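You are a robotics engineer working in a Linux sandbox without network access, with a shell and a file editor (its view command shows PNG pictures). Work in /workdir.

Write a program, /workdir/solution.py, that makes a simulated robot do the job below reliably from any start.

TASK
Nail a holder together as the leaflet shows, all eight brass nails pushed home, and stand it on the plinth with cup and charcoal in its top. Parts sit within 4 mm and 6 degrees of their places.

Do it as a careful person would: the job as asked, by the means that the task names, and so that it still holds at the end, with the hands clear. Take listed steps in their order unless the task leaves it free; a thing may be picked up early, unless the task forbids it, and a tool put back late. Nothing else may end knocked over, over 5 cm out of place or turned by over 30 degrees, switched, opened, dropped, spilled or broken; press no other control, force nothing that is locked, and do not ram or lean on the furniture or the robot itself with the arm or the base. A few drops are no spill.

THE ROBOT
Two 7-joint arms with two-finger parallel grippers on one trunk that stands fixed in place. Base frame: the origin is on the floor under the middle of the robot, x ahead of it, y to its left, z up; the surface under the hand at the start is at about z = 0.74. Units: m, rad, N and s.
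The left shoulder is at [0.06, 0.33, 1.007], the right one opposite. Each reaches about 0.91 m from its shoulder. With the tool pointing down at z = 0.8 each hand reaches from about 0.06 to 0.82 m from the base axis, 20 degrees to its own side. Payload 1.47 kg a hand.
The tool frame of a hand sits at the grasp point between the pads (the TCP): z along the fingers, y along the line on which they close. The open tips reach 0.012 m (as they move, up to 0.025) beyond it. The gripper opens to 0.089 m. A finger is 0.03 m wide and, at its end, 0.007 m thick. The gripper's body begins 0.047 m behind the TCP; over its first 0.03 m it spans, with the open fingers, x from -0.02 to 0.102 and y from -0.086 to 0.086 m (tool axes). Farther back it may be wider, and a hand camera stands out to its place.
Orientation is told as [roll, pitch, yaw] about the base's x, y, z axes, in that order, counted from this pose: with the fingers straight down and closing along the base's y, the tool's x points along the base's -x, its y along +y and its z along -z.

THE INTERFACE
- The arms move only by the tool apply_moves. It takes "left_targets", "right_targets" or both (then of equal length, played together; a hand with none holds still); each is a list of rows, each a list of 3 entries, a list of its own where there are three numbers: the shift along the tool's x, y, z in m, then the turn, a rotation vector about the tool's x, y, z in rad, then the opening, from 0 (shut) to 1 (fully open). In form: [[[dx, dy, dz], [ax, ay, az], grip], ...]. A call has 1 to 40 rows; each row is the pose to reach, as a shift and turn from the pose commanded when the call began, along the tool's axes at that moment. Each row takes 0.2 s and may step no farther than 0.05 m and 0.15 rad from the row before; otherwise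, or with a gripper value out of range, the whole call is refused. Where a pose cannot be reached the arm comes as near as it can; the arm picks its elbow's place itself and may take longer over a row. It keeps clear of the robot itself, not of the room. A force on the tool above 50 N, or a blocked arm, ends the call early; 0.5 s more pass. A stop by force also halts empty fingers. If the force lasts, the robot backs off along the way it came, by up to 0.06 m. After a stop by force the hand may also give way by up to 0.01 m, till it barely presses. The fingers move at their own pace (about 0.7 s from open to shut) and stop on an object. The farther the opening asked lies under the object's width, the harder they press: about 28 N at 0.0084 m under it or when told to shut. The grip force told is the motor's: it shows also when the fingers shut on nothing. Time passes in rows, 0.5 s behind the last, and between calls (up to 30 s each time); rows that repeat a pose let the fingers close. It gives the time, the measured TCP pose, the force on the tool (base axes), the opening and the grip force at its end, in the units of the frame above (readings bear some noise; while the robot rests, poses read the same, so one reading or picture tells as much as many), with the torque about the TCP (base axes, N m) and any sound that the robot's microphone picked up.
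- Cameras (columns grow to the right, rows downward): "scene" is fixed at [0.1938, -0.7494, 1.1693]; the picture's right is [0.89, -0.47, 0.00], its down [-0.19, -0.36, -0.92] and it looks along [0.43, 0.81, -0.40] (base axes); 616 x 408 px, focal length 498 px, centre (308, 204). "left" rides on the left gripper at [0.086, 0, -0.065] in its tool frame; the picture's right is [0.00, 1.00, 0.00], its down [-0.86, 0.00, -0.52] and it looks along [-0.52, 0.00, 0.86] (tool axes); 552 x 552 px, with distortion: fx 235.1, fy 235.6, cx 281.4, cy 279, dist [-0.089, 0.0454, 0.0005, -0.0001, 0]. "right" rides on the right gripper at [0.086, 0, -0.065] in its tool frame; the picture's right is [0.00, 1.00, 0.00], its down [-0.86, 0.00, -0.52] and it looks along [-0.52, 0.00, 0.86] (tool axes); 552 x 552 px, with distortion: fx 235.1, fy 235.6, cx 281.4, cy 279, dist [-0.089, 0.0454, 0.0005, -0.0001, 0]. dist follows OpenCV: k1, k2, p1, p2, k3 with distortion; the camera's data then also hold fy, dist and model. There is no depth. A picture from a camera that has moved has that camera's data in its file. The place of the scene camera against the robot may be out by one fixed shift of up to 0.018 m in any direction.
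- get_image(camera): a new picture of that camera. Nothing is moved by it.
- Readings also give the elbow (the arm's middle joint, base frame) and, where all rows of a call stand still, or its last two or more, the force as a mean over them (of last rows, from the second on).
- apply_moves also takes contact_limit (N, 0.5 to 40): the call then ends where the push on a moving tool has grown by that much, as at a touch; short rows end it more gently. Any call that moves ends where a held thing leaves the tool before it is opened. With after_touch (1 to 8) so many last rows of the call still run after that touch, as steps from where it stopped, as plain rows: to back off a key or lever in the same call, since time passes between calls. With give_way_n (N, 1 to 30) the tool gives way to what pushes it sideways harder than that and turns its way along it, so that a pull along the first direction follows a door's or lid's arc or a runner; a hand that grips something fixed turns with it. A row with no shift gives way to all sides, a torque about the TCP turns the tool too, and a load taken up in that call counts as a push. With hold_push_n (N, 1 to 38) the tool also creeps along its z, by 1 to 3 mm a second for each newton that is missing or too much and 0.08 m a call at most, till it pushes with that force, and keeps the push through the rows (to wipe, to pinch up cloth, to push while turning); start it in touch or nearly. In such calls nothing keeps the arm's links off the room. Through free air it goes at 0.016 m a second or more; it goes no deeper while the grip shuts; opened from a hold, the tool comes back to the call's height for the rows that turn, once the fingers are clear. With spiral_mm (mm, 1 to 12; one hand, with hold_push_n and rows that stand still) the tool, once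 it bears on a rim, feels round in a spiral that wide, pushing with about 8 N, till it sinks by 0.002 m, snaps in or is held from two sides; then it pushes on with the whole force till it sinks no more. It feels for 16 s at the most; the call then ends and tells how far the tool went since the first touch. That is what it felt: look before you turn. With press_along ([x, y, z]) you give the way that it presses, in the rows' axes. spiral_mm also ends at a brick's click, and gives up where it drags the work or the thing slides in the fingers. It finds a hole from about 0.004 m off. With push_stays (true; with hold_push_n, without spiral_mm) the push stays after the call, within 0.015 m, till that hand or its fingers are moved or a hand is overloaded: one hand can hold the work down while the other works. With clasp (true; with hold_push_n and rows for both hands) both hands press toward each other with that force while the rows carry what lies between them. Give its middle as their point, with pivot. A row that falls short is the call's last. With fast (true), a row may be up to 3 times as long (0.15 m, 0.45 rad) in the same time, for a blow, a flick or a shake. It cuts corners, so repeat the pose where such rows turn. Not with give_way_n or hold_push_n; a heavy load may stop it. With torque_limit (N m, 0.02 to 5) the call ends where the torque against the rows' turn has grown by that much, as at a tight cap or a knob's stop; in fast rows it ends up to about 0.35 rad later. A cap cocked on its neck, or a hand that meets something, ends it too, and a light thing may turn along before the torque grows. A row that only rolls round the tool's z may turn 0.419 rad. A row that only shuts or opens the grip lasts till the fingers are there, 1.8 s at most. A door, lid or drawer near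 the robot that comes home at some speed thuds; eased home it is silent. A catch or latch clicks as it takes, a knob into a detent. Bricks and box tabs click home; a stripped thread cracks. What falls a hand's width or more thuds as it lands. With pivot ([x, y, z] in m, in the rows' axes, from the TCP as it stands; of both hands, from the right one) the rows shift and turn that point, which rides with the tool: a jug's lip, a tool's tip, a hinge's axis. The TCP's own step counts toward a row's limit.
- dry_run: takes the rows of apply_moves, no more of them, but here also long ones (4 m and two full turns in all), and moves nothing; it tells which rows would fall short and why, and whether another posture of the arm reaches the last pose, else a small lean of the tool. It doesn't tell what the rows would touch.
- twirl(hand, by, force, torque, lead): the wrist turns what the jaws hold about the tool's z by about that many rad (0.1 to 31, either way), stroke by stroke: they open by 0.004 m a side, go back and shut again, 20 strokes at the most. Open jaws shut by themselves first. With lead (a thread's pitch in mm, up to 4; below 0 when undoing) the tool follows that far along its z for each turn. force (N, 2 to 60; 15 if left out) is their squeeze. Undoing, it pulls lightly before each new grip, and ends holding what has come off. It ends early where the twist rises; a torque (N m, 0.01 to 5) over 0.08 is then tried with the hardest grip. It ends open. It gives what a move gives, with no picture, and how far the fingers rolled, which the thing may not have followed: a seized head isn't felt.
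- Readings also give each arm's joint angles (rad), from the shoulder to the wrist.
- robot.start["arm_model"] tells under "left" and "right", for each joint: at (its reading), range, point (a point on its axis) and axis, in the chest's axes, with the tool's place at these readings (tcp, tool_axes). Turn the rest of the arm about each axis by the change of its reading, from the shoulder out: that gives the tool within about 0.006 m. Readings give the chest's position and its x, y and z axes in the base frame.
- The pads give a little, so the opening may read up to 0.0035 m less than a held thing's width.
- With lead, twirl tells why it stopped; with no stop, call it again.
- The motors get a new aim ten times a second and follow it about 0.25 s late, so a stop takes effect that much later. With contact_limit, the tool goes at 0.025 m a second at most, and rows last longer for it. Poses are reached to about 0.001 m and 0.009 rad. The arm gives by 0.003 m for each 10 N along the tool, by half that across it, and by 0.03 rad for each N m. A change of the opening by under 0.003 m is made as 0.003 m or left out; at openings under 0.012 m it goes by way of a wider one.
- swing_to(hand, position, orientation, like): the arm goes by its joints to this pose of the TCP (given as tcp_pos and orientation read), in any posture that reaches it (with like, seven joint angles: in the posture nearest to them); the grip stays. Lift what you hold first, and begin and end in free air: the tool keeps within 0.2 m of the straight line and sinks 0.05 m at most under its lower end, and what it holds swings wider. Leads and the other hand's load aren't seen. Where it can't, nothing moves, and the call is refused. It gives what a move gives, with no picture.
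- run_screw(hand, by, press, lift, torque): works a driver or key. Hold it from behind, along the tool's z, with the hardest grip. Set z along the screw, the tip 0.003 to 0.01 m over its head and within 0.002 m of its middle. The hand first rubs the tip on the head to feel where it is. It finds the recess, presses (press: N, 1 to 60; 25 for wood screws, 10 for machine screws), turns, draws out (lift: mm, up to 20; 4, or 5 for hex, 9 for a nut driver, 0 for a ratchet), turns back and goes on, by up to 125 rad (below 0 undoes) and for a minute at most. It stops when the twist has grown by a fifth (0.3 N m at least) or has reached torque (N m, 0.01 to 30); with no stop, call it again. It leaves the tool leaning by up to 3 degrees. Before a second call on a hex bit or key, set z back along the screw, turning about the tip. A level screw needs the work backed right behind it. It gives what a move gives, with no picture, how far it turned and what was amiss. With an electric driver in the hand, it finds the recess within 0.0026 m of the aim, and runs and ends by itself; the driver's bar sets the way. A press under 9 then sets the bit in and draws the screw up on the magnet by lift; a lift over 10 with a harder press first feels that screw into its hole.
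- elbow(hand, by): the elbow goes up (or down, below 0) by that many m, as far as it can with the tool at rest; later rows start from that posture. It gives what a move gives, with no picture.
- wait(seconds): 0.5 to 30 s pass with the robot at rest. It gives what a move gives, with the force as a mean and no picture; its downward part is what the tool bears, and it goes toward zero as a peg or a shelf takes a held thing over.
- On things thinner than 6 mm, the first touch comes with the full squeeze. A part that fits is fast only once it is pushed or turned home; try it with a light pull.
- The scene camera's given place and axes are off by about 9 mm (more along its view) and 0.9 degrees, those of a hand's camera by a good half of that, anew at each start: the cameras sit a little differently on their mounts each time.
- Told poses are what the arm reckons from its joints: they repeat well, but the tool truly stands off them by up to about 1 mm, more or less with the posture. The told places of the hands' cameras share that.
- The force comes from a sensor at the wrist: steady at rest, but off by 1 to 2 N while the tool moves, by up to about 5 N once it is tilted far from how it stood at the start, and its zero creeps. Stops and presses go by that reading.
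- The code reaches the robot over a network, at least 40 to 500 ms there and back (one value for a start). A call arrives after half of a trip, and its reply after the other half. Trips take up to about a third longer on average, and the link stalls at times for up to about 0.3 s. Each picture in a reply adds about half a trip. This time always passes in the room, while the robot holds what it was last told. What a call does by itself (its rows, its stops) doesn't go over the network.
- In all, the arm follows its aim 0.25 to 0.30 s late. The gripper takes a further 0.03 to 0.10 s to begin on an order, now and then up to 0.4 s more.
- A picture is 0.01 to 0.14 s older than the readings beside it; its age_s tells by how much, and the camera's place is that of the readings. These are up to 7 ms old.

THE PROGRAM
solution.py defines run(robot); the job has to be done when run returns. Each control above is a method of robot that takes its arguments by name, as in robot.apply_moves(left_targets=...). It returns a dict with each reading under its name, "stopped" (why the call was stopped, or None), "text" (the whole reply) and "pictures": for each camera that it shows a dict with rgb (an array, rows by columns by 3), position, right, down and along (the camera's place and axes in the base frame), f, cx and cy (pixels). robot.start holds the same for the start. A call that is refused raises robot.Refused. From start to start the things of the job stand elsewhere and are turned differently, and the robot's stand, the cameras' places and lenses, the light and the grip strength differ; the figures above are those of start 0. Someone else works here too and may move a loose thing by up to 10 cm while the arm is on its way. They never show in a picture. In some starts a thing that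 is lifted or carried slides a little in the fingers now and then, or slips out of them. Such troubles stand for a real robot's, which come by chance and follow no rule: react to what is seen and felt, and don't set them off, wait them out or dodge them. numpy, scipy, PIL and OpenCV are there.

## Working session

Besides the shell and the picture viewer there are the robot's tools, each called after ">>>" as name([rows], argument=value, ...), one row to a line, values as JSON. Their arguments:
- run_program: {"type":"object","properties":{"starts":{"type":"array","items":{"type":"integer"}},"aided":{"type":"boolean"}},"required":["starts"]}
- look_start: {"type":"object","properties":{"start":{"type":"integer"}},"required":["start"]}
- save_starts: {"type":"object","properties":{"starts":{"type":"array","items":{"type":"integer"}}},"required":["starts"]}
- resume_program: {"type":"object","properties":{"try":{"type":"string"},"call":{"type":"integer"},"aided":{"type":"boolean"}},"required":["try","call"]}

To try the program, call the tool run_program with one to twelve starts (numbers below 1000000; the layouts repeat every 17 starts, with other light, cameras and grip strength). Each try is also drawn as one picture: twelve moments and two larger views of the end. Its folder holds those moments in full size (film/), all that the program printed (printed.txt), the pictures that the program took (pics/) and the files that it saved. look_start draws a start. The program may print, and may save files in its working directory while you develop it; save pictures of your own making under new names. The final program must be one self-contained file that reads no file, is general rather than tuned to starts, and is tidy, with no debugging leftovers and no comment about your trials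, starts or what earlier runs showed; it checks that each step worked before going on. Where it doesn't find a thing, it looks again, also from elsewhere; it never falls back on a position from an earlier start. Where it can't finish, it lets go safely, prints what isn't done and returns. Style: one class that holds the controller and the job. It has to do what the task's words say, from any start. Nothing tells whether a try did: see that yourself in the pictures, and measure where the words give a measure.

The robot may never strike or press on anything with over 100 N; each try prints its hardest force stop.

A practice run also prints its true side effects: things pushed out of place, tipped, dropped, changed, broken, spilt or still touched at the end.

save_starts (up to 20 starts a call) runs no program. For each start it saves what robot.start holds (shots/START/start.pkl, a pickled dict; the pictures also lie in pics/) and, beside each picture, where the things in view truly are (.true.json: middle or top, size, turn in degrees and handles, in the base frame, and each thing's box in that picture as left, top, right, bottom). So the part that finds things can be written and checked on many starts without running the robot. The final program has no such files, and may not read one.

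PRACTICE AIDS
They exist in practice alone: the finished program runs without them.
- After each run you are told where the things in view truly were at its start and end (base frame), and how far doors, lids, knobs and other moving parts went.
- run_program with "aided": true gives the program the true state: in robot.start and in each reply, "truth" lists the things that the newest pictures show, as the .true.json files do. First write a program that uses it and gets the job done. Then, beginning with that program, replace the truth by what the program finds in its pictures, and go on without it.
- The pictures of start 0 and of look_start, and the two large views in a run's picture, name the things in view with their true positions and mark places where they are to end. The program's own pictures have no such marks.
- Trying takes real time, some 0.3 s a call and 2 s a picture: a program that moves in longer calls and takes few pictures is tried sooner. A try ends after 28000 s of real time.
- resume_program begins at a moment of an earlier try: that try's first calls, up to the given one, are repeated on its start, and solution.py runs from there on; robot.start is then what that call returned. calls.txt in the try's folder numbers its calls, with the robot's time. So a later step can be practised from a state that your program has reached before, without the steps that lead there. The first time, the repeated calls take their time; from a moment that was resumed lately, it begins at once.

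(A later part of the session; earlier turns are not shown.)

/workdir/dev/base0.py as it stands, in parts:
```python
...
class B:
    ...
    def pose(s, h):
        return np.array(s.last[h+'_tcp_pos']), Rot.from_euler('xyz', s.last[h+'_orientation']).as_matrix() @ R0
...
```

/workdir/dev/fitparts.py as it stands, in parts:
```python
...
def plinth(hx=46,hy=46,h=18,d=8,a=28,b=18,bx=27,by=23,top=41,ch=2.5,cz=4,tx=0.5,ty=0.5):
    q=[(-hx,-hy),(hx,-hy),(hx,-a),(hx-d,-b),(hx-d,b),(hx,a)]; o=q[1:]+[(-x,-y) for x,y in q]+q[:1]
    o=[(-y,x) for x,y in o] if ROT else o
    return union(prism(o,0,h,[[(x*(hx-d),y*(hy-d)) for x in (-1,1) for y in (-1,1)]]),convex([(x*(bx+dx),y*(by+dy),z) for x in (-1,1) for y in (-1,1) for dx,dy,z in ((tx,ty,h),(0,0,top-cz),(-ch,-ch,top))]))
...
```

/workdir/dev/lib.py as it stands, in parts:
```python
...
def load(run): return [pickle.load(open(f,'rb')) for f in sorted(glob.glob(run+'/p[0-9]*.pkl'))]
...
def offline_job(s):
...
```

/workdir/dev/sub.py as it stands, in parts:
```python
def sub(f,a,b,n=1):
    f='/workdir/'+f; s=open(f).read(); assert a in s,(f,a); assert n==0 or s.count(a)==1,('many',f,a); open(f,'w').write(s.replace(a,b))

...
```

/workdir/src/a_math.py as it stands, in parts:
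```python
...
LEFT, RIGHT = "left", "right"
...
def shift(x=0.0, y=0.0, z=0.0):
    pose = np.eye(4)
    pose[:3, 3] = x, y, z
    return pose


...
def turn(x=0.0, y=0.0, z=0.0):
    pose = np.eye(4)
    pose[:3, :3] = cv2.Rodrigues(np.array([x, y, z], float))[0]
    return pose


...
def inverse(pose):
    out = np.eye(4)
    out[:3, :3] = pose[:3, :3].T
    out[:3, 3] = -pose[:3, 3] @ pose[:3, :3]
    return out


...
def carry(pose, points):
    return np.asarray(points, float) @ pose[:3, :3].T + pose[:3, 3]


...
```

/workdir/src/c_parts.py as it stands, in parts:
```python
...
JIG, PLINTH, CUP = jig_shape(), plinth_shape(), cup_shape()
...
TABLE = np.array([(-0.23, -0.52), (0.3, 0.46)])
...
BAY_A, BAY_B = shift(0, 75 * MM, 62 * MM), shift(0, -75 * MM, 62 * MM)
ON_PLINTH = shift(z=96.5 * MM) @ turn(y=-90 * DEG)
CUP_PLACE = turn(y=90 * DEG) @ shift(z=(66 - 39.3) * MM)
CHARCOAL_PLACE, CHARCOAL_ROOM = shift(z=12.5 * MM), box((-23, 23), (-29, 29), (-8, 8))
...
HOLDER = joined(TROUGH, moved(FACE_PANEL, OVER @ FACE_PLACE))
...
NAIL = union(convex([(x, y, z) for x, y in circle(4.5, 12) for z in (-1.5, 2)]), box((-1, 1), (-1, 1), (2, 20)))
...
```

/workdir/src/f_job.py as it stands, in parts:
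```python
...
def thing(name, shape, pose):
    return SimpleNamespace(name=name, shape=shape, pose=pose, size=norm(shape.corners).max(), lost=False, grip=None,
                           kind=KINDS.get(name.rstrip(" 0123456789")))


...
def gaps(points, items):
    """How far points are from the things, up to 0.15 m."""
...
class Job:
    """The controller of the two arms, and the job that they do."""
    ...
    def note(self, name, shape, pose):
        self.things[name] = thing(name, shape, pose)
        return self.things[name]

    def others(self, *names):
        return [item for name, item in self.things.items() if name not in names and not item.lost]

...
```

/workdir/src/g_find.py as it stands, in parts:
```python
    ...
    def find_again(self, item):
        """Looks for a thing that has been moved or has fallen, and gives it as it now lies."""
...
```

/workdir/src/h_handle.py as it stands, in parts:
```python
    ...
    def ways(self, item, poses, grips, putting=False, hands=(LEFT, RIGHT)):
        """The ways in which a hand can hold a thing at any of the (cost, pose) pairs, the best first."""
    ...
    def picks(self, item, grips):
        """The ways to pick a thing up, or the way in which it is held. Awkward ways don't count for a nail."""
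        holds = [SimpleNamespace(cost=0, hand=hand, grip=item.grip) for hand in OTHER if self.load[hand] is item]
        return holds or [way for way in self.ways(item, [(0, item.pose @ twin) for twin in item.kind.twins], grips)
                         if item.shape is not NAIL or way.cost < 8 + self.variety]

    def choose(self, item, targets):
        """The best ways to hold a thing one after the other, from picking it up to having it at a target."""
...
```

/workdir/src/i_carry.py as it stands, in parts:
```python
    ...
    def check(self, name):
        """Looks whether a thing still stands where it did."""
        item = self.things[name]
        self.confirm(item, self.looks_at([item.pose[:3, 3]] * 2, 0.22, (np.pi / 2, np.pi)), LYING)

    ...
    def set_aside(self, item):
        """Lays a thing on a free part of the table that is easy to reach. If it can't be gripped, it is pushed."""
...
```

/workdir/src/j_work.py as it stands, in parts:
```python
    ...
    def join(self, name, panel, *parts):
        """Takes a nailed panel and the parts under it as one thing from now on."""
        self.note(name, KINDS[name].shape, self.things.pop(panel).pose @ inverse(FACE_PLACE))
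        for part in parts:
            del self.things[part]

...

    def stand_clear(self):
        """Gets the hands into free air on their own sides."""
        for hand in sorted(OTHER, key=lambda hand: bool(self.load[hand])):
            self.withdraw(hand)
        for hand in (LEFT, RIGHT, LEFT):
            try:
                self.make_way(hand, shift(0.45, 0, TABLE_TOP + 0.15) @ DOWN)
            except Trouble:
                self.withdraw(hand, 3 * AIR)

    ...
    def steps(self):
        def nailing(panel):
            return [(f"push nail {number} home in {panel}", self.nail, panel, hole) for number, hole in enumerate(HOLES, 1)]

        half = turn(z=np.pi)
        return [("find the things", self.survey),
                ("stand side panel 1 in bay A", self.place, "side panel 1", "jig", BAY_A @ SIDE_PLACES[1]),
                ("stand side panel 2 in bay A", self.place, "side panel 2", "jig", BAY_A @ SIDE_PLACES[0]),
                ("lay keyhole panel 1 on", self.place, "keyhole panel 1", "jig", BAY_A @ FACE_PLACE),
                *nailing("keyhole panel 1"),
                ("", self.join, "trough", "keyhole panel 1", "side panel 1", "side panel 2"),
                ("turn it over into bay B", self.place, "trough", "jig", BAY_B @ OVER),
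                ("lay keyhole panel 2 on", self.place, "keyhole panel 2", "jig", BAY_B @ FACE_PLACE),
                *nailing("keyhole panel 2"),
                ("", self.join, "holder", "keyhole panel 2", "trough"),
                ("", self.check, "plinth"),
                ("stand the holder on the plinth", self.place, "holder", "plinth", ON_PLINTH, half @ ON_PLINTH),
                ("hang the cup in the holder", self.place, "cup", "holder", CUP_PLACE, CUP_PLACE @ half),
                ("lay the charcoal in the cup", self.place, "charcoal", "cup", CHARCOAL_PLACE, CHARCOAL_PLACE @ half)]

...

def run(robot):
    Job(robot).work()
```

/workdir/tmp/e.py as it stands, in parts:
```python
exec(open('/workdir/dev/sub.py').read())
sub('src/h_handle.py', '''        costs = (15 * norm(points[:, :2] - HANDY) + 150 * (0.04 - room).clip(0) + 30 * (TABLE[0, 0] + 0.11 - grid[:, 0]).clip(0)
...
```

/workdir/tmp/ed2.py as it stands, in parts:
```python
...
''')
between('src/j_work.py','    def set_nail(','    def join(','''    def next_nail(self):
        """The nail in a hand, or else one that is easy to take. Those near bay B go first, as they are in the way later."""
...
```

View /workdir/runs/037_start216/film.png

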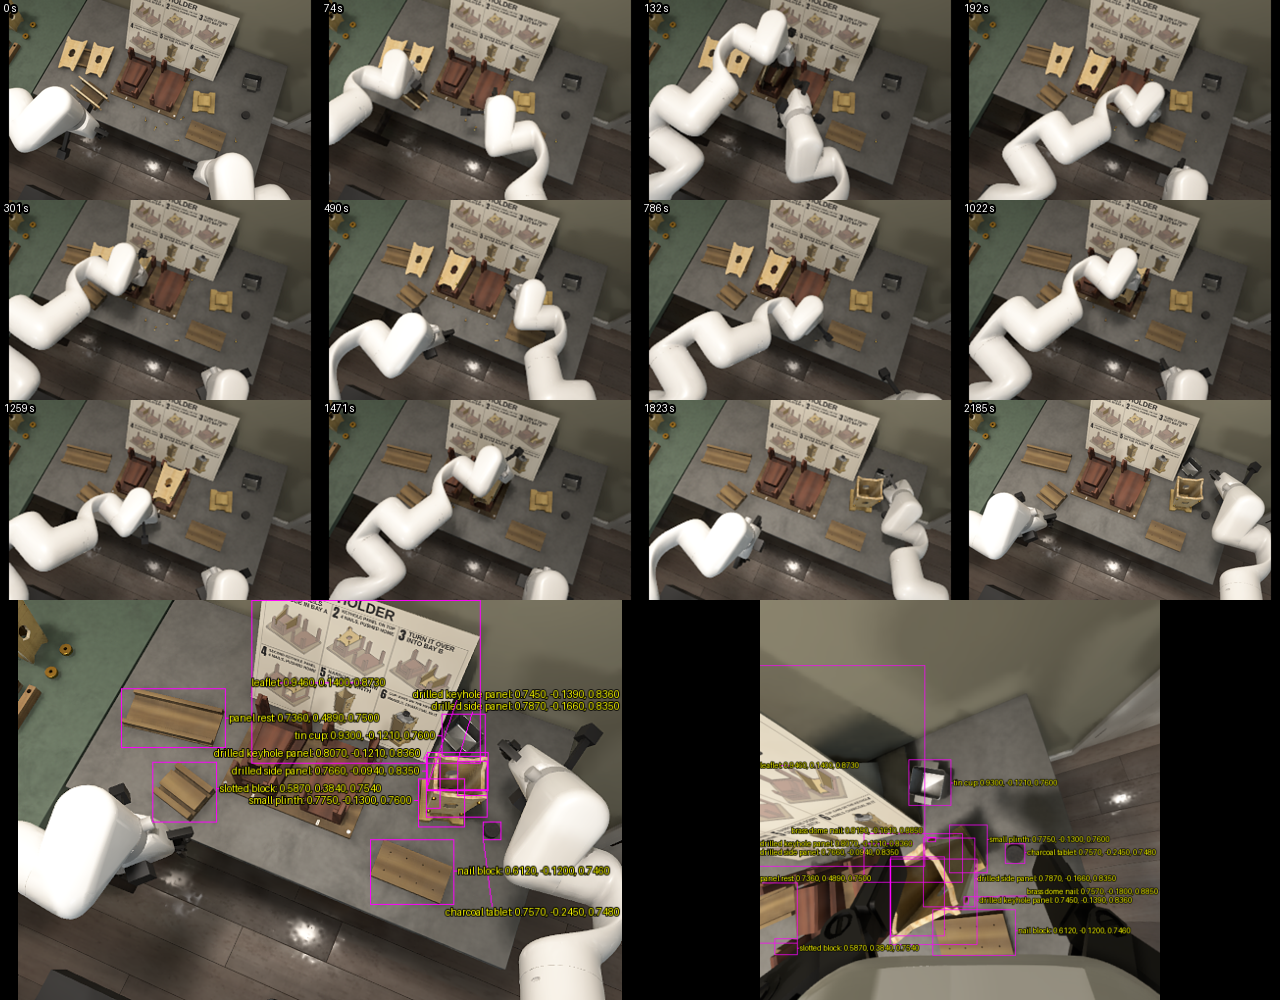

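```bash
cd /workdir && cat dev/lib.py dev/hooks.py dev/build.py; cat src/e_ways.py
```

```text
import glob,pickle,sys,time,os
for f in sorted(glob.glob('/workdir/src/[a-z]_*.py')): pass
exec(''.join(open(f).read() for f in sorted(glob.glob('/workdir/src/[a-z]_*.py'))))
np.set_printoptions(suppress=True,linewidth=200)
def load(run): return [pickle.load(open(f,'rb')) for f in sorted(glob.glob(run+'/p[0-9]*.pkl'))]
def overlay(view,items,S=600,pad=15,gamma=0.7,others=(),window=None,spacing=2*MM):
    uv=[]; sol=sum((solids_at(s,p) for s,p in items),[])+list(others)
    for s,p in items:
        sm=edge_samples(s,spacing); i=visible_edges(view,sm,p,sol); uv.append(project(view,carry(p,sm.points[i])))
    uv=np.vstack(uv) if uv else np.zeros((0,2))
    if window is not None: c=np.array(window[:2]); h=window[2]
    elif len(uv): c=(uv.min(0)+uv.max(0))/2; h=(uv.max(0)-uv.min(0)).max()/2+pad
    else: c=np.array([276,276]); h=276
    k=S/(2*h); im=cv2.warpAffine((255*(view.rgb[:,:,::-1]/255.)**gamma).astype(np.uint8),np.array([[k,0,-(c[0]-h)*k],[0,k,-(c[1]-h)*k]]),(S,S),flags=cv2.INTER_CUBIC)
    for q in (uv-c+h)*k: cv2.circle(im,(int(q[0]*8),int(q[1]*8)),7,(255,255,0),-1,cv2.LINE_AA,3)
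    return im
def sheet(ims,cols,name='tmp/m.png',labels=None):
    ims=[np.ascontiguousarray(i) for i in ims]
    if labels is not None:
        for i,l in zip(ims,labels): cv2.putText(i,str(l),(4,16),0,0.5,(0,255,255),1,cv2.LINE_AA)
    H=max(i.shape[0] for i in ims); W=max(i.shape[1] for i in ims)
    ims=[cv2.copyMakeBorder(i,0,H-i.shape[0],0,W-i.shape[1],0) for i in ims]
    while len(ims)%cols: ims.append(np.zeros_like(ims[0]))
    cv2.imwrite('/workdir/'+name,np.vstack([np.hstack(ims[i:i+cols]) for i in range(0,len(ims),cols)]))
def shapefit(make,par,pose,views,spread,mount=None,reaches=(5,4,3,2,2,1.5,1.5),perview=False,others=(),pspread=3.0):
    names=list(par); p0=np.array([par[n] for n in names],float); n=len(names)
    base=make(**par); sm=edge_samples(base,2*MM); E=base.edges[sm.edge]
    sp=np.r_[spread,[pspread*MM]*n,[0.005]*3+[0.01]*3 if mount is not None else [1e-7]*6,([0.0003]*3+[0.001]*3)*len(views) if perview else []]
    x=np.zeros(len(sp)); cams=[v.camera.copy() for v in views]; cache={}
    def shp(x):
        key=x[6:6+n].tobytes()
        if key not in cache: cache[key]=make(**dict(zip(names,p0+x[6:6+n]/MM)))
        return cache[key]
    def pts(x):
        C=shp(x).corners; return carry(pose@nudge(x),C[E[:,0]]*(1-sm.part)+C[E[:,1]]*sm.part)
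    def cam(x,k): return cams[k]@nudge(x[6+n:12+n])@(nudge(x[12+n+6*k:]) if perview else np.eye(4))
    for reach in reaches:
        P=pts(x); T=pose@nudge(x); obs=[]; sm.points=carry(inverse(T),P)
        for k,v in enumerate(views):
            v.camera=cam(x,k); i=visible_edges(v,sm,T,solids_at(shp(x),T)+list(others))
            if len(i): obs.append((k,i)+find_edges(v,P[i],sm.along[i]@T[:3,:3].T,reach))
        def mis(x):
            P=pts(x); return np.concatenate([dot(project(views[k],P[i],cam(x,k))-f,a) for k,i,f,a,w in obs])
        w=np.concatenate([o[4] for o in obs]); x=solve(mis,w,sp,reach*0.6,x); r=mis(x)
    print('n',len(r),'score',(w*np.exp(-r*r)).mean().round(3),'med',np.median(abs(r[w>0.5])).round(3))
    for k,v in enumerate(views): v.camera=cam(x,k)
    out={k:round(float(v),2) for k,v in zip(names,p0+x[6:6+n]/MM)}; T=pose@nudge(x)
    print(out,(T[:3,3]/MM).round(1),(rotvec(T)/DEG).round(2)); 
    if mount is not None: print('mount',(x[6+n:12+n]*1000).round(2))
    return out,T
MOUNT = shift(0.0868, 0.0007, -0.0643) @ turn(y=-31.1 * DEG) @ turn(z=90 * DEG)
def survey_run(s): return sorted(glob.glob('/workdir/runs/00[567]_start%d'%s))[-1]
def all_truth(P):
    out=[]
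    for p in P:
        for t in p['truth'] or []:
            if not any(t['name']==u['name'] and norm(np.array(t['centre'])-u['centre'])<0.004 for u in out): out.append(t)
    return out
def view_of(p,corr=None,margin=None):
    v=make_view(p,inverse(p['tool'])@told_camera(p),inverse(told_camera(p))@p['camera'] if corr is None else corr,p['width'],(margin or 2.5)*MM); v.hand=p['cam']
    if 'widths' in p: o=OTHER[v.hand]; v.partner=solids_of([hand_at(p['aim'][o],p['widths'][o])])
    return v
def survey(s):
    P=load(survey_run(s)); C=pickle.load(open('/workdir/tmp/cal.pkl','rb'))[s]
    return [view_of(p,C[p['cam']][1]) for p in P],C[LEFT][0],all_truth(P)
def true_things(T,J):
    o=[('jig',JIG,J)]
    for t in T:
        c=t['centre']; B=shift(c[0],c[1],0.74); y=t.get('yaw',0)*DEG; n=t['name']
        if n=='small plinth': o.append(('plinth',PLINTH,B@turn(z=y)))
        if n=='tin cup': o.append(('cup',CUP,B@turn(z=y)))
        if n=='charcoal tablet': o.append(('charcoal',CHARCOAL,B))
        if n=='nail block': o.append(('nail block',NAIL_BLOCK,B@turn(z=y+np.pi/2)))
        if n=='slotted block': o.append(('slotted',SLOTTED_BLOCK,B@turn(z=y)))
        if n=='panel rest': o.append(('rack',RACK,B@turn(z=y+np.pi/2)))
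        if n=='leaflet': o.append(('leaflet',LEAFLET,B@turn(z=y+np.pi/2)@shift(-0.0975)))
        if n=='drilled side panel': o.append(('side',SIDE_PANEL,B@turn(z=y+np.pi)@SIDE_REST))
        if n=='drilled keyhole panel': o.append(('face',FACE_PANEL,B@turn(z=y+np.pi)@FACE_REST))
    return o
def known_solids(s,V,J,T):
    O=true_things(T,J)
    if not any(o[0]=='leaflet' for o in O):
        c=J[:2,3]; p=search(V,LEAFLET,shift(z=0.74),c+(0.05,-0.15),c+(0.25,0.15),np.arange(-10,11,2)*DEG,1,5*MM)[0][1]
        O.append(('leaflet',LEAFLET,fit_pose(V,LEAFLET,p,[0.01,0.01,0.001,0.002,0.002,0.1],solids_at(JIG,J))[0]))
    return O,sum((solids_at(o[1],o[2]) for o in O),[])
class _Fake:
    def __init__(s,n): s.start=pickle.load(open('/workdir/shots/%d/start.pkl'%n,'rb'))
def offline_job(s):
    self=Job(_Fake(s)); O=pickle.load(open('/workdir/tmp/O%d.pkl'%s,'rb')); n={}
    SH={'jig':JIG,'plinth':PLINTH,'cup':CUP,'charcoal':CHARCOAL,'nail block':NAIL_BLOCK,'slotted':SLOTTED_BLOCK,'rack':RACK,'leaflet':LEAFLET,'side':SIDE_PANEL,'face':FACE_PANEL}
    for k,p in O:
        n[k]=n.get(k,0)+1
        self.note({'side':'side panel %d'%n[k],'face':'keyhole panel %d'%n[k],'slotted':'slotted block'}.get(k,k),SH[k],p@CHARCOAL_REST if k=='charcoal' else p)
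    self.note('borders',BORDERS,self.things['jig'].pose)
    for i,p in enumerate(pickle.load(open('/workdir/tmp/N%d.pkl'%s,'rb'))): self.note('nail %d'%(i+1),NAIL,p)
    return self
Job.log=lambda *a:None
def eul(p): return '%s %s'%((p[:3,3]/MM).round(),(Rotation.from_matrix((p@DOWN)[:3,:3]).as_euler('xyz')/DEG).round())
def restored(path):
    import io
    d = {k: v for k, v in globals().items() if isinstance(v, SimpleNamespace) and k.isupper()}
    for k, v in KINDS.items():
        d['kind ' + k] = v
        for i, g in enumerate(v.all_grips): d['grip %s %d' % (k, i)] = g
    class U(pickle.Unpickler):
        def persistent_load(s, k): return d[k]
    self = Job.__new__(Job); vars(self).update(U(open(path,'rb')).load()); return self


import warnings; warnings.simplefilter('ignore')
import pickle as _pk, time as _time, sys, traceback as _tb
np.set_printoptions(suppress=True, linewidth=250)
_LOG = open('log.txt', 'w'); _T0 = _time.time(); _N = [0]
def _fmt(a):
    if isinstance(a, np.ndarray):
        if a.shape == (4, 4): return '<%s %s>' % (_fmt((a[:3, 3] / MM).round(1)), _fmt((Rotation.from_matrix(a[:3, :3]).as_euler('xyz') / DEG).round(1)))
        return '[' + ' '.join('%g' % round(float(x), 4) for x in a.ravel()) + ']'
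    if isinstance(a, (float, np.floating)): return '%g' % round(float(a), 4)
    return str(a)
def _log(self, *a):
    _LOG.write('#%d %.0fs ' % (getattr(self.robot, 'n', 0), self.readings['clock']) + ' '.join(_fmt(x) for x in a) + '\n'); _LOG.flush()
def _trace(self, tag, hand):
    r = self.readings; m = self.measured(hand)
    extra = [l for l in r['text'].splitlines() if not l.startswith(('left_', 'right_', 'clock', 'chest', 'left joints', 'right joints'))]
    self.log('  .', tag, hand[0], m @ DOWN, 'e', ((m[:3, 3] - self.aim[hand][:3, 3]) / MM).round(1), 'F', self.force(hand), 'w', round(self.width(hand) / MM, 1), r[hand + '_finger_force'], *(['q', self.joints(hand).round(1)] if tag == 'swing' else []), *[e.replace('the force on the tool changed by as much as was asked; the commanded pose now lies on the row\'s line, as far along as the tool got', 'CONTACT') for e in extra])
def _keep(self, hand, picture, view):
    p = dict(picture); p.update(cam=hand, name=sys._getframe(2).f_code.co_name + '<' + sys._getframe(3).f_code.co_name, camera=view.camera, tool=view.tool, width=view.width, truth=self.robot.truth, call=self.robot.n, aim=dict(self.aim), widths={h: self.width(h) for h in OTHER},
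             things={k: v.pose for k, v in self.things.items()}, load={h: (l.name, l.pose) if l else None for h, l in self.load.items()})
    _pk.dump(p, open('p%03d.pkl' % _N[0], 'wb')); view.n = _N[0]; self.log('  . pic', _N[0], hand[0], p['name']); _N[0] += 1
Job.log, Job.trace, Job.keep = _log, _trace, _keep
class _Spy:
    def __init__(s, robot): s.r = robot; s.start = robot.start; s.Refused = robot.Refused; s.n = 0; s.truth = None
    def __getattr__(s, name):
        def call(**k):
            out = getattr(s.r, name)(**k)
            s.n += 1
            if name == 'get_image': s.truth = out.get('truth')
            return out
        return call
import io as _io, base64 as _b64
def _named():
    d = {k: v for k, v in globals().items() if isinstance(v, SimpleNamespace) and k.isupper()}
    for k, v in KINDS.items():
        d['kind ' + k] = v
        for i, g in enumerate(v.all_grips): d['grip %s %d' % (k, i)] = g
    return d
def _save(self, label):
    ids = {id(v): k for k, v in _named().items()}
    class P(_pk.Pickler):
        def persistent_id(s, o): return ids.get(id(o))
    with open('state%04d.pkl' % self.robot.n, 'wb') as f: P(f).dump({k: v for k, v in vars(self).items() if k not in ('robot', 'mishaps')})
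    self.log('=== STATE', self.robot.n, label)
def _restore(self, text, n):
    names = _named()
    class U(_pk.Unpickler):
        def persistent_load(s, k): return names[k]
    vars(self).update(U(_io.BytesIO(_b64.b64decode(text))).load()); self.robot.n = n
Job.save = _save
def _job(robot):
    if '_STATE' not in globals(): return Job(_Spy(robot))
    self = Job.__new__(Job); self.robot = _Spy(robot); _restore(self, *_STATE); return self
import glob,sys,base64
src=''.join(open(f).read() for f in sorted(glob.glob('/workdir/src/[a-z]_*.py')))
if len(sys.argv)>1 and sys.argv[1]=='final':
    src=''.join(l for l in src.splitlines(True) if not l.rstrip().endswith('#dev'))
    exec(open('/workdir/dev/wrap.py').read()); src=wrapped(src); open('/workdir/tmp/wrapped.txt','w').write('\n'.join('\n'.join(d) for d in done))
else:
    src+=open('/workdir/dev/hooks.py').read()
    for f in sys.argv[1:]:
        if f.endswith('.pkl'): src+='_STATE = (%r, %d)\n'%(base64.b64encode(open(f,'rb').read()).decode(),int(f[-8:-4]))
        else: src+=open(f).read()
open('/workdir/solution.py','w').write(src); compile(src,'solution.py','exec'); print('built',len(src.splitlines()))
import symtable,builtins
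_src=open('/workdir/solution.py').read(); _top=symtable.symtable(_src,'s','exec'); _g={s.get_name() for s in _top.get_symbols() if s.is_assigned() or s.is_imported() or s.is_namespace()}; _used=set()
def _walk(t):
    for s in t.get_symbols():
        if s.is_global() and s.is_referenced():
            _used.add(s.get_name())
            if s.get_name() not in _g and not hasattr(builtins,s.get_name()) and s.get_name()!='_STATE': print('UNDEFINED',s.get_name(),'in',t.get_name())
    for c in t.get_children(): _walk(c)
_walk(_top); print('unused:',sorted(n for n in _g-_used if not n.startswith('_') and n!='run'))
import re as _re
_defs=set(_re.findall(r'^    def (\w+)',_src,_re.M))|set(_re.findall(r'self\.(\w+)(?:, self\.\w+)* (?:=|in range)',_src))|set(_re.findall(r', self\.(\w+) =',_src))|{'log','trace','keep','save','done'}
print('unknown attrs:',sorted(set(_re.findall(r'self\.(\w+)',_src))-_defs))


# Ways to hold the things. A grip has the tool's pose in the thing's frame, the width held with its play,
# the openings to come and to leave with, and how far above its place the fingers keep the thing.

def grips_at(frame, width, opening, leans=(0,), cost=0.0, strain=3.0, release=None, rise=0, play=None):
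    """Grips whose finger tips go as deep as a frame's origin, along its z, and close along its y."""
    grips = []
    for lean, half_turn in itertools.product(np.array(leans) * DEG, (0, np.pi)):
        back = (11 * abs(np.sin(lean)) - 4 * (1 - np.cos(lean))) * MM
        tool = frame @ shift(z=-back) @ turn(y=lean) @ turn(z=half_turn) @ shift(z=-tip_reach(width * MM))
        grips.append(SimpleNamespace(tool=tool, width=width * MM, play=(play or 0.6 + width / 16) * MM, rise=at_mm(z=rise),
                                     opening=min(opening * MM, WIDE_OPEN), release=min((release or opening) * MM, WIDE_OPEN),
                                     cost=cost + strain * abs(lean)))
    return grips


def both_ways(*angles):
    return [0] + [side * angle for angle in angles for side in (-1, 1)]


def edge_grips(place, depth):
    """On the faces of a side panel, over its upper edge."""
    return [grip for x in (0, -20, -35) for grip in
            grips_at(place @ at_mm(x, 0, half_depth(x) - depth) @ DOWN, THICK, 24, both_ways(10, 20, 30), -x / 25)]


def face_panel_grips():
    return grips_at(at_mm(-24, 0, 1.2 - THICK / 2) @ DOWN, 2 * half_width(-9), 89, both_ways(5, 10), strain=12)


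def body_grips(place):
    """Across the holder, from over a keyhole panel."""
    return grips_at(place @ at_mm(-26, 0, half_depth(-26) + THICK - 26) @ DOWN, 2 * half_width(-11), 89, both_ways(10, 20, 30))


def trough_grips():
    return body_grips(np.eye(4)) + [grip for place in SIDE_PLACES for grip in edge_grips(place @ OVER, 25)]


def wall_grips():
    """On a wall of the holder, from its wide end."""
    walls = SIDE_PLACES + [side @ FACE_PLACE @ ON_EDGE for side in (np.eye(4), OVER)]
    return [grip for wall in walls for grip in grips_at(wall @ at_mm(40) @ turn(y=-90 * DEG), THICK, 22, both_ways(10, 20, 30))]


def cup_grips():
    return (grips_at(at_mm(z=33) @ DOWN, 71, 86, both_ways(8, 14, 20), 4, release=77, rise=9) +
            grips_at(at_mm(z=27) @ turn(z=90 * DEG) @ DOWN, 84, 89, both_ways(8, 16)))


def grips_round(spans, beyond):
    """From all sides on each (frame, width), closing along its y, with the tips so many mm beyond its origin."""
    return [grip for (frame, width), angle in itertools.product(spans, np.arange(16) * np.pi / 8)
            for grip in grips_at(frame @ turn(y=angle) @ at_mm(z=beyond), width, width + 13, cost=3 + 30 * abs(frame[0, 3]))]


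def panel_grips(half, xs, place=np.eye(4)):
    """All round a panel that lies in the x-z plane of its place: on its faces, and across it at each x."""
    faces = [at_mm(x, 0, side * (half(x) - 10)) for x in (-50, -15, 15, 50) for side in (-1, 1)]
    faces += [at_mm(-55), at_mm(55)]
    return (grips_round([(place @ frame, THICK) for frame in faces], 8) +
            grips_round([(place @ at_mm(x) @ ON_EDGE, 2 * half(x + 12)) for x in xs], 2.6))


def tube_grips(depth):
    """All round the trough or the holder: across its width, and across a side panel plus so much depth."""
    return grips_round([(at_mm(-26, 0, z), 2 * half_width(-13)) for z in (-18, 18)] +
                       [(at_mm(x, y, THICK - depth / 2) @ ON_EDGE, 2 * half_depth(x + 13) + depth) for x in (-25, 10) for y in (-32, 32)], 10)


def shank_grips():
    """On the shank of a nail that lies level, with the head standing out."""
    return [grip for roll in np.array(both_ways(5)) * DEG for grip in
            grips_at(turn(z=roll) @ at_mm(3.7 - 11 * abs(roll), 0, 22.5) @ turn(y=90 * DEG), 2, 8, cost=8 * abs(roll))]


def head_grips():
    """On a nail's head from behind."""
    return [grip for lean in both_ways(8, 16, 24) for grip in
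            grips_at(turn(z=90 * DEG) @ at_mm(z=4.5 + 11 * abs(np.sin(lean * DEG))), 9, 16, [lean], strain=6)]


def point_grips():
    """On a nail's shank from its point, with the leading corner of the fingers."""
    return [grip for lean in np.array(both_ways(20, 40)) * DEG for grip in
            grips_at(at_mm(z=12) @ DOWN @ turn(y=lean) @ at_mm(9 * np.sign(lean), 0, 3 - 2 * abs(lean)), 2, 14, cost=1)]


def rim_grips():
    """From above on the head of a lying nail, with the leading corner of the fingers, so that the shank stands out."""
    spots = [(lean, 11.5, lean / 20) for lean in (0, 6, 12, 20)] + [(0, 13.5, 2), (-2.5, 13, 3)]
    grips = []
    for skew, (lean, aside, cost) in itertools.product(np.array(both_ways(10, 20, 30)) * DEG, spots):
        slant = abs(np.sin(skew))
        corner = at_mm(min(aside, 13.5 - 7 * slant), 0, 3.2)
        frame = turn(z=-90 * DEG) @ turn(x=skew) @ turn(y=(90 + lean) * DEG) @ corner
        grips += grips_at(frame, 9.5, 15.5, cost=2 + cost + 5 * slant, play=2.5)
    return grips


def kind_of(shape, rest=np.eye(4), period=360, flips=False, grips=(), more=(), first=(), between=()):
    """A kind of thing: how it rests, after how many degrees it looks the same, and whether it does so when turned over.

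    It has its usual grips and more for when these won't do. Others only serve to pick it up or to pass it on.
    """
    twins = [turn(z=yaw * DEG) @ side for yaw in range(0, 180, period) for side in (np.eye(4), OVER)[:1 + flips]]
    return SimpleNamespace(shape=shape, rest=rest, yaws=np.arange(0, period, 4) * DEG, twins=twins, grips=grips,
                           last=[*grips, *more], between=between, all_grips=[*grips, *more, *between, *first])


KINDS = {
    "leaflet": kind_of(LEAFLET),
    "nail block": kind_of(NAIL_BLOCK, period=180),
    "plinth": kind_of(PLINTH, period=180),
    "cup": kind_of(CUP, period=180, grips=cup_grips(), more=grips_round([(at_mm(z=26), 70), (at_mm(z=14) @ turn(z=90 * DEG), 53)], 7)),
    "charcoal": kind_of(CHARCOAL, CHARCOAL_REST, 20, True, grips_at(at_mm(z=1) @ DOWN, 33, 44, both_ways(8, 14, 19), release=35.5, rise=13),
                        grips_round([(np.eye(4), 33), (at_mm(10) @ ON_EDGE, 16)], 3)),
    "side panel": kind_of(SIDE_PANEL, SIDE_REST, 360, True, edge_grips(np.eye(4), 19), panel_grips(half_depth, (-45, 0, 45))),
    "keyhole panel": kind_of(FACE_PANEL, FACE_REST, 360, True, face_panel_grips(), panel_grips(half_width, (-55, -18), ON_EDGE)),
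    "nail": kind_of(NAIL, period=90, grips=head_grips() + shank_grips(), first=rim_grips(), between=point_grips()),
    "fallen nail": kind_of(NAIL, period=15, grips=head_grips(), first=rim_grips(), between=point_grips()),
    "trough": kind_of(TROUGH, grips=trough_grips(), more=tube_grips(THICK)),
    "holder": kind_of(HOLDER, grips=body_grips(np.eye(4)) + body_grips(OVER) + wall_grips(), more=tube_grips(2 * THICK)),
}

# How far a fit may move a pose along and about the base axes, or for a held thing the tool's axes.
LYING = [0.01, 0.01, 0.001, 0.002, 0.002, 0.1]
LOOSE = [0.01, 0.01, 0.01, 0.1, 0.1, 0.1]
PINCHED = [0.01, 0.001, 0.01, 0.005, 0.15, 0.02]
SPANNED = [0.01, 0.002, 0.01, 0.005, 0.15, 0.1]
SUNK = [0.0003, 0.002, 0.01, 0.005, 0.15, 0.02]
TURNED = [0.01, 0.003, 0.01, 0.02, 0.8, 0.05]
SLIGHT = [0.003, 0.003, 0.003, 0.003, 0.003, 0.006]
SEATED = [0.002, 0.002, 0.002, 0.02, 0.02, 0.02]

# The first looks over the table: hand, place from the jig's middle, distance and yaw.
SURVEY = [(RIGHT, -0.1, -0.33, 0.25, 0), (RIGHT, 0.11, -0.36, 0.25, 180), (RIGHT, 0, -0.3, 0.25, 90),
          (LEFT, -0.1, 0.02, 0.26, 0), (LEFT, 0, 0, 0.25, 90), (LEFT, -0.04, 0.04, 0.25, 180), (LEFT, 0, 0.05, 0.25, 270),
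          (LEFT, -0.04, 0.3, 0.27, 270), (LEFT, -0.04, 0.33, 0.29, 180),
          (RIGHT, -0.04, -0.15, 0.25, 90), (RIGHT, -0.11, -0.08, 0.25, 180), (RIGHT, -0.11, -0.12, 0.25, 290)]
```

```bash
cd /workdir && cat > dev/t_block.py <<'EOF'
exec(open('dev/lib.py').read())
half=turn(z=np.pi); rng=np.random.default_rng(int(sys.argv[1]))
for s in map(int,sys.argv[2:]):
    self=offline_job(s); T=self.things; J=T['jig'].pose
    for n in list(T):
        if 'panel' in n or T[n].shape is NAIL: del T[n]
    home={n:T[n].pose for n in ('plinth','cup','charcoal')}; line=[]
    for mover in ('plinth','cup','charcoal'):
        out=''
        for k in range(6):
            for n in home: T[n].pose=home[n]
            T.pop('holder',None)
            while True:
                a=rng.uniform(0,7); d=rng.uniform(0.03,0.1); p=shift(d*np.cos(a),d*np.sin(a))@home[mover]@turn(z=rng.normal(0,0.2))
                c=carry(p,T[mover].shape.corners); q=carry(inverse(J),c)[:,:2]
                if gaps(c,self.others(mover,'table')).min()>0.01 and (q>TABLE[0]).all() and (q<TABLE[1]).all(): break
            T[mover].pose=p; P=T['plinth'].pose; H=P@ON_PLINTH
            h=self.note('holder',HOLDER,J@BAY_B); r='.'
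            if mover=='plinth' and not self.choose(h,[(0,H),(0,P@half@ON_PLINTH)]): r='H'
            for name,tg in (('cup',[H@CUP_PLACE,H@CUP_PLACE@half]),('charcoal',[H@CUP_PLACE@CHARCOAL_PLACE,H@CUP_PLACE@CHARCOAL_PLACE@half])):
                if r!='.': break
                it=T[name]; h.pose=H; tg=[(0,t) for t in tg]
                if mover in ('plinth',name) and not self.choose(it,tg):
                    if not self.ways(it,tg,it.kind.grips,True): r='P'+name[1]
                    elif self.picks(it,it.kind.all_grips): r='a'+name[1]
                    else:
                        h.pose=J@BAY_B
                        r=('B' if self.picks(it,it.kind.all_grips) else 'X')+name[1]
                it.pose=tg[0][1]
            out+=r+('(%d,%d)'%tuple(p[:2,3]*100) if r[0] in 'HPBX' else '')+' '
        line.append(out)
    print(s,[tuple((home[n][:2,3]*100).round().astype(int).tolist()) for n in home],' | '.join(line),flush=True)
EOF
(timeout 560 python3 dev/t_block.py 0 0 1 2 3 4 5 6 7 8 > tmp/blk0.txt 2>&1 &) ; timeout 560 python3 dev/t_block.py 1 12 9 10 11 13 14 15 16 > tmp/blk1.txt 2>&1; sleep 5; cat tmp/blk0.txt tmp/blk1.txt
```

```text
Traceback (most recent call last):
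  File "/workdir/dev/t_block.py", line 4, in <module>
    self=offline_job(s); T=self.things; J=T['jig'].pose
  File "<string>", line 89, in offline_job
  File "<string>", line 1194, in __init__
AttributeError: '_Fake' object has no attribute 'Refused'
Traceback (most recent call last):
  File "/workdir/dev/t_block.py", line 4, in <module>
    self=offline_job(s); T=self.things; J=T['jig'].pose
  File "<string>", line 89, in offline_job
  File "<string>", line 1194, in __init__
AttributeError: '_Fake' object has no attribute 'Refused'
```

```bash
cd /workdir && sed -i 's/^class _Fake:/class _Fake:\n    Refused=KeyError/' dev/lib.py
(timeout 560 python3 dev/t_block.py 0 0 1 2 3 4 5 6 7 8 > tmp/blk0.txt 2>&1 &) ; timeout 560 python3 dev/t_block.py 1 12 9 10 11 13 14 15 16 > tmp/blk1.txt 2>&1; sleep 5; cat tmp/blk0.txt tmp/blk1.txt
```

```text
0 [(58, -11), (43, -1), (49, -31)] . . . . . .  | . . . . . .  | . . . . . . 
1 [(61, -8), (57, -22), (46, -27)] . . . . . .  | . . . . . .  | . . . . . . 
2 [(56, -7), (63, -21), (55, -20)] . . . . . .  | . . . . . .  | . . . . . . 
3 [(66, -14), (67, -34), (58, -34)] . . . . . .  | . . . . . .  | . . . . . . 
4 [(30, 4), (60, -26), (30, -40)] . . . . . .  | . . . . . .  | . . . . . . 
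12 [(74, -6), (90, -22), (76, -24)] au Bu(72,-15) au Bu(72,-14) Bu(74,-15) au  | au Bu(91,-16) Bu(88,-16) au au au  | . . . . . . 
9 [(55, -19), (64, -36), (46, -39)] . . . . . .  | . . . . . .  | . . . . . . 
10 [(58, -23), (57, -37), (41, -6)] . . . . . .  | . . . . . .  | . . . . . . 
11 [(62, -12), (76, -30), (55, -22)] . . . . . .  | . . . . . .  | . . . . . . 
13 [(62, 0), (61, -12), (76, -18)] . . . . . .  | . . . . . .  | . . . . . . 
14 [(65, -22), (65, -37), (81, -39)] . . . . . .  | . . . . . .  | . . . . ah . 
15 [(65, -16), (75, -34), (60, -37)] . . . . . .  | . . . . . .  | . . . . . . 
16 [(57, -37), (76, -34), (46, -7)] . . . . . .  | . . . . . .  | . . . . . . 
```

```bash
cd /workdir && cat tmp/blk0.txt | tail -4; (timeout 500 python3 dev/t_block.py 2 12 12 12 12 12 14 14 14 > tmp/blk0.txt 2>&1 &) ; timeout 500 python3 dev/t_block.py 3 11 11 13 13 15 15 16 16 5 6 7 8 4 4 > tmp/blk1.txt 2>&1; sleep 45; cat tmp/blk0.txt tmp/blk1.txt
```

```text
2 [(56, -7), (63, -21), (55, -20)] . . . . . .  | . . . . . .  | . . . . . . 
3 [(66, -14), (67, -34), (58, -34)] . . . . . .  | . . . . . .  | . . . . . . 
4 [(30, 4), (60, -26), (30, -40)] . . . . . .  | . . . . . .  | . . . . . . 
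5 [(50, -12), (49, -27), (57, -28)] . . . . . .  | . . . . . .  | . . . . . . 
12 [(74, -6), (90, -22), (76, -24)] au Bu(71,-15) au Bu(77,-11) au au  | . Bu(86,-13) Xu(94,-20) au . Xu(96,-18)  | . . . . . . 
12 [(74, -6), (90, -22), (76, -24)] au Bu(76,-14) au au Pu(77,-4) Bu(73,-15)  | au au Bu(91,-18) Xu(95,-25) . Xu(94,-20)  | . . . . . . 
12 [(74, -6), (90, -22), (76, -24)] Bu(78,-12) au Bu(76,-12) Bu(75,-12) Bu(78,-14) au  | Xu(92,-15) . Bu(88,-12) . au .  | . . . . . . 
12 [(74, -6), (90, -22), (76, -24)] Bu(74,-13) au au au Bu(78,-11) 6 [(44, -16), (44, -29), (27, -4)] . . . . . .  | . . . . . .  | . . . 12 [(747 [(55, -37), (31, -45), (30, -15)] . . . . . .  | . . . . . .  | . . . . . . 
8 [(58, -5), (48, -24), (66, -20)] . . . . . .  | . . . . . .  | . . . . . . 
81, -39)] . . . . . .  | . . . . . .  | . . . . . . 
14 [(65, -22), (65, -37), (81, -39)] . . . . . .  | . . . . . .  | . Xh(89,-36) . ah Xh(88,-36) . 
14 [(65, -22), (65, -37), (81, -39)] . . . . . .  | . . . . . .  | . ah . . . . 
11 [(62, -12), (76, -30), (55, -22)] . . . . . .  | . . . . . .  | . . . . . . 
11 [(62, -12), (76, -30), (55, -22)] . . . . . .  | . . . . . .  | . . . . . . 
13 [(62, 0), (61, -12), (76, -18)] . . . . . .  | . . . . . .  | . . . . . . 
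13 [(62, 0), (61, -12), (76, -18)] . . . . . .  | . . . . . .  | . . . . . . 
15 [(65, -16), (75, -34), (60, -37)] . . . . . .  | . . . . . .  | . . . . . . 
15 [(65, -16), (75, -34), (60, -37)] . . . . . .  | . . . . . .  | . . . . . . 
16 [(57, -37), (76, -34), (46, -7)] . . . . . .  | . . . . . .  | . . . . . . 
16 [(57, -37), (76, -34), (46, -7)] Bu(66,-35) . . Bu(65,-35) . .  | . . . . . .  | . . . . . . 
5 [(50, -12), (49, -27), (57, -28)] . . . . . .  | . . . . . .  | . . . . . . 
6 [(44, -16), (44, -29), (27, -4)] . . . . . .  | . . . . . .  | . . . . . . 
7 [(55, -37), (31, -45), (30, -15)] . . . . . .  | . . . . . .  | . . . . . . 
```

```bash
cd /workdir && python3 - <<'EOF'
exec(open('/workdir/dev/sub.py').read())
sub('src/j_work.py','''    def stand_clear(self):''','''    def bring_near(self, name):
        """Lays a thing in the open beforehand if it will be hard to get at with the holder on the plinth."""
        if name in self.things:
            self.check(name)
            item = self.things[name]
            self.note("foreseen", HOLDER, self.things["plinth"].pose @ ON_PLINTH)
            easy = self.picks(item, item.kind.grips)
            del self.things["foreseen"]
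            if not easy and self.picks(item, item.kind.all_grips):
                self.find_again(self.set_aside(item))

    def stand_clear(self):''')
sub('src/j_work.py','''                ("", self.check, "plinth"),
''','''                ("", self.check, "plinth"),
                ("", self.bring_near, "cup"),
''')
EOF
head -30 src/a_math.py; grep -n "as_euler" src/*.py
cat > dev/t_near.py <<'EOF'
exec(open('dev/lib.py').read())
half=turn(z=np.pi); rng=np.random.default_rng(int(sys.argv[1]))
def take(self,item,way):
    tool=way.pose@way.grip.tool; self.aim[way.hand]=tool; self.measured=lambda h:self.aim[h]
    l=self.load[way.hand]=thing(item.name,item.shape,inverse(way.grip.tool)); l.width,l.grip=way.grip.width,way.grip; del self.things[item.name]; self.pk=way.cost
def set_down(self,hand,tool,slack,bears=True):
    l=self.load[hand]; self.load[hand]=None; return self.note(l.name,l.shape,tool@l.pose)
def again(self,item): item.lost=False; return item
Job.take,Job.set_down,Job.find_again=take,set_down,again; Job.hover=Job.check=lambda *a:None
for s in map(int,sys.argv[2:]):
    self=offline_job(s); T=self.things; J=T['jig'].pose
    for n in list(T):
        if 'panel' in n or T[n].shape is NAIL: del T[n]
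    home={n:T[n].pose for n in ('plinth','cup','charcoal')}; line=[]
    for mover in ('plinth','cup'):
        out=''
        for k in range(5):
            for n in home: T[n].pose=home[n]
            T.pop('holder',None)
            while True:
                a=rng.uniform(0,7) if s==12 else rng.normal(0,0.4)+np.pi*(mover=='cup'); d=rng.uniform(0.03 if s==12 else 0.06,0.1); p=shift(d*np.cos(a),d*np.sin(a))@home[mover]@turn(z=rng.normal(0,0.2))
                c=carry(p,T[mover].shape.corners); q=carry(inverse(J),c)[:,:2]
                if gaps(c,self.others(mover,'table')).min()>0.01 and (q>TABLE[0]).all() and (q<TABLE[1]).all(): break
            T[mover].pose=p; P=T['plinth'].pose; H=P@ON_PLINTH; self.pk=None
            h=self.note('holder',HOLDER,J@BAY_B); r=''
            try: self.bring_near('cup')
            except Trouble as e: r='T:'+str(e); self.load={LEFT:None,RIGHT:None}; self.note('cup',CUP,home['cup'])
            if self.pk is not None: r+='%.0f>(%d,%d)'%(self.pk,*(T['cup'].pose[:2,3]*100))
            if not self.choose(h,[(0,H),(0,P@half@ON_PLINTH)]): r+='H'
            for name,tg in (('cup',[H@CUP_PLACE,H@CUP_PLACE@half]),('charcoal',[H@CUP_PLACE@CHARCOAL_PLACE,H@CUP_PLACE@CHARCOAL_PLACE@half])):
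                it=T[name]; h.pose=H; tg=[(0,t) for t in tg]
                if not self.choose(it,tg):
                    if not self.ways(it,tg,it.kind.grips,True): r+='P'+name[1]
                    elif self.picks(it,it.kind.all_grips): r+='a'+name[1]
                    else: r+='X'+name[1]
                it.pose=tg[0][1]
            out+='(%d,%d)'%tuple(p[:2,3]*100)+r+' '
        line.append(out)
    print(s,' | '.join(line),flush=True)
EOF
(timeout 500 python3 dev/t_near.py 2 12 12 12 > tmp/blk2.txt 2>&1 &) ; timeout 500 python3 dev/t_near.py 3 16 16 12 > tmp/blk3.txt 2>&1; sleep 30; cat tmp/blk2.txt tmp/blk3.txt
```

```text
import contextlib
import functools
import itertools
from types import SimpleNamespace

import cv2
import numpy as np
from scipy.linalg import orth
from scipy.ndimage import distance_transform_edt, map_coordinates
from scipy.optimize import differential_evolution
from scipy.sparse.csgraph import dijkstra
from scipy.spatial import ConvexHull
from scipy.spatial.distance import cdist
from scipy.spatial.transform import Rotation

MM = 0.001
DEG = np.pi / 180
LEFT, RIGHT = "left", "right"
OTHER = {LEFT: RIGHT, RIGHT: LEFT}
SIDE = {LEFT: 1, RIGHT: -1}


# Poses are 4 x 4 matrices.

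def shift(x=0.0, y=0.0, z=0.0):
    pose = np.eye(4)
    pose[:3, 3] = x, y, z
    return pose


src/f_job.py:263:        angles = Rotation.from_matrix((pose @ DOWN)[:3, :3]).as_euler("xyz")
12 (73,-13)3>(56,-28) (71,-15)3>(56,-28) (74,-10)3>(56,-28) (77,-11)3>(56,-28) (71,-8)3>(56,-28)  | (88,-19)3>(56,-28) (92,-19)5>(56,-28) (84,-21) (84,-19) (94,-21)Xu 
12 (76,-9)3>(56,-28) (75,-10)3>(56,-28) (74,-10)3>(56,-28) (76,-14)3>(56,-28) (77,-6)3>(56,-28)  | (94,-21)Xu (89,-18)4>(56,-28) (81,-24) (84,-22) (85,-22)3>(56,-28) 
12 (72,-11)3>(56,-28) (77,-4)3>(56,-28)PuPh (73,-15)3>(56,-28) (73,-10)3>(56,-28) (72,-10)3>(56,-28)  | (91,-18)5>(56,-28) (95,-25)Xu (85,-21) (94,-20)Xu (92,-14)Xu 
16 (61,-32) (63,-38) (64,-38) (63,-34) (62,-32)  | (67,-33) (69,-33) (67,-31) (67,-36) (71,-26) 
16 (64,-38) (63,-37) (64,-36)0>(63,-15) (63,-39) (65,-37)0>(63,-15)  | (72,-28) (68,-28) (69,-36) (70,-37) (67,-30) 
12 (74,-12)3>(56,-28) (74,-14)3>(56,-28) (77,-10)3>(56,-28) (71,-9)3>(56,-28) (73,-11)3>(56,-28)  | (94,-20)Xu (87,-17)3>(56,-28) (82,-27) (82,-20) (93,-19)Xu 
```

```bash
cd /workdir && python3 - <<'EOF'
exec(open('/workdir/dev/sub.py').read())
sub('src/a_math.py','import itertools\n','import itertools\nimport warnings\n')
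sub('src/j_work.py','''def run(robot):
''','''def run(robot):
    warnings.filterwarnings("ignore", "Gimbal lock")
''')
EOF
cat dev/x_all.py; python3 dev/build.py dev/x_all.py
```

```text
def run(robot):
    self=_job(robot)
    try: self.work()
    except Exception: print(_tb.format_exc()[-700:])
    print('real',round(_time.time()-_T0),'cpu',round(_time.process_time()))
built 2375
unused: []
unknown attrs: []
```

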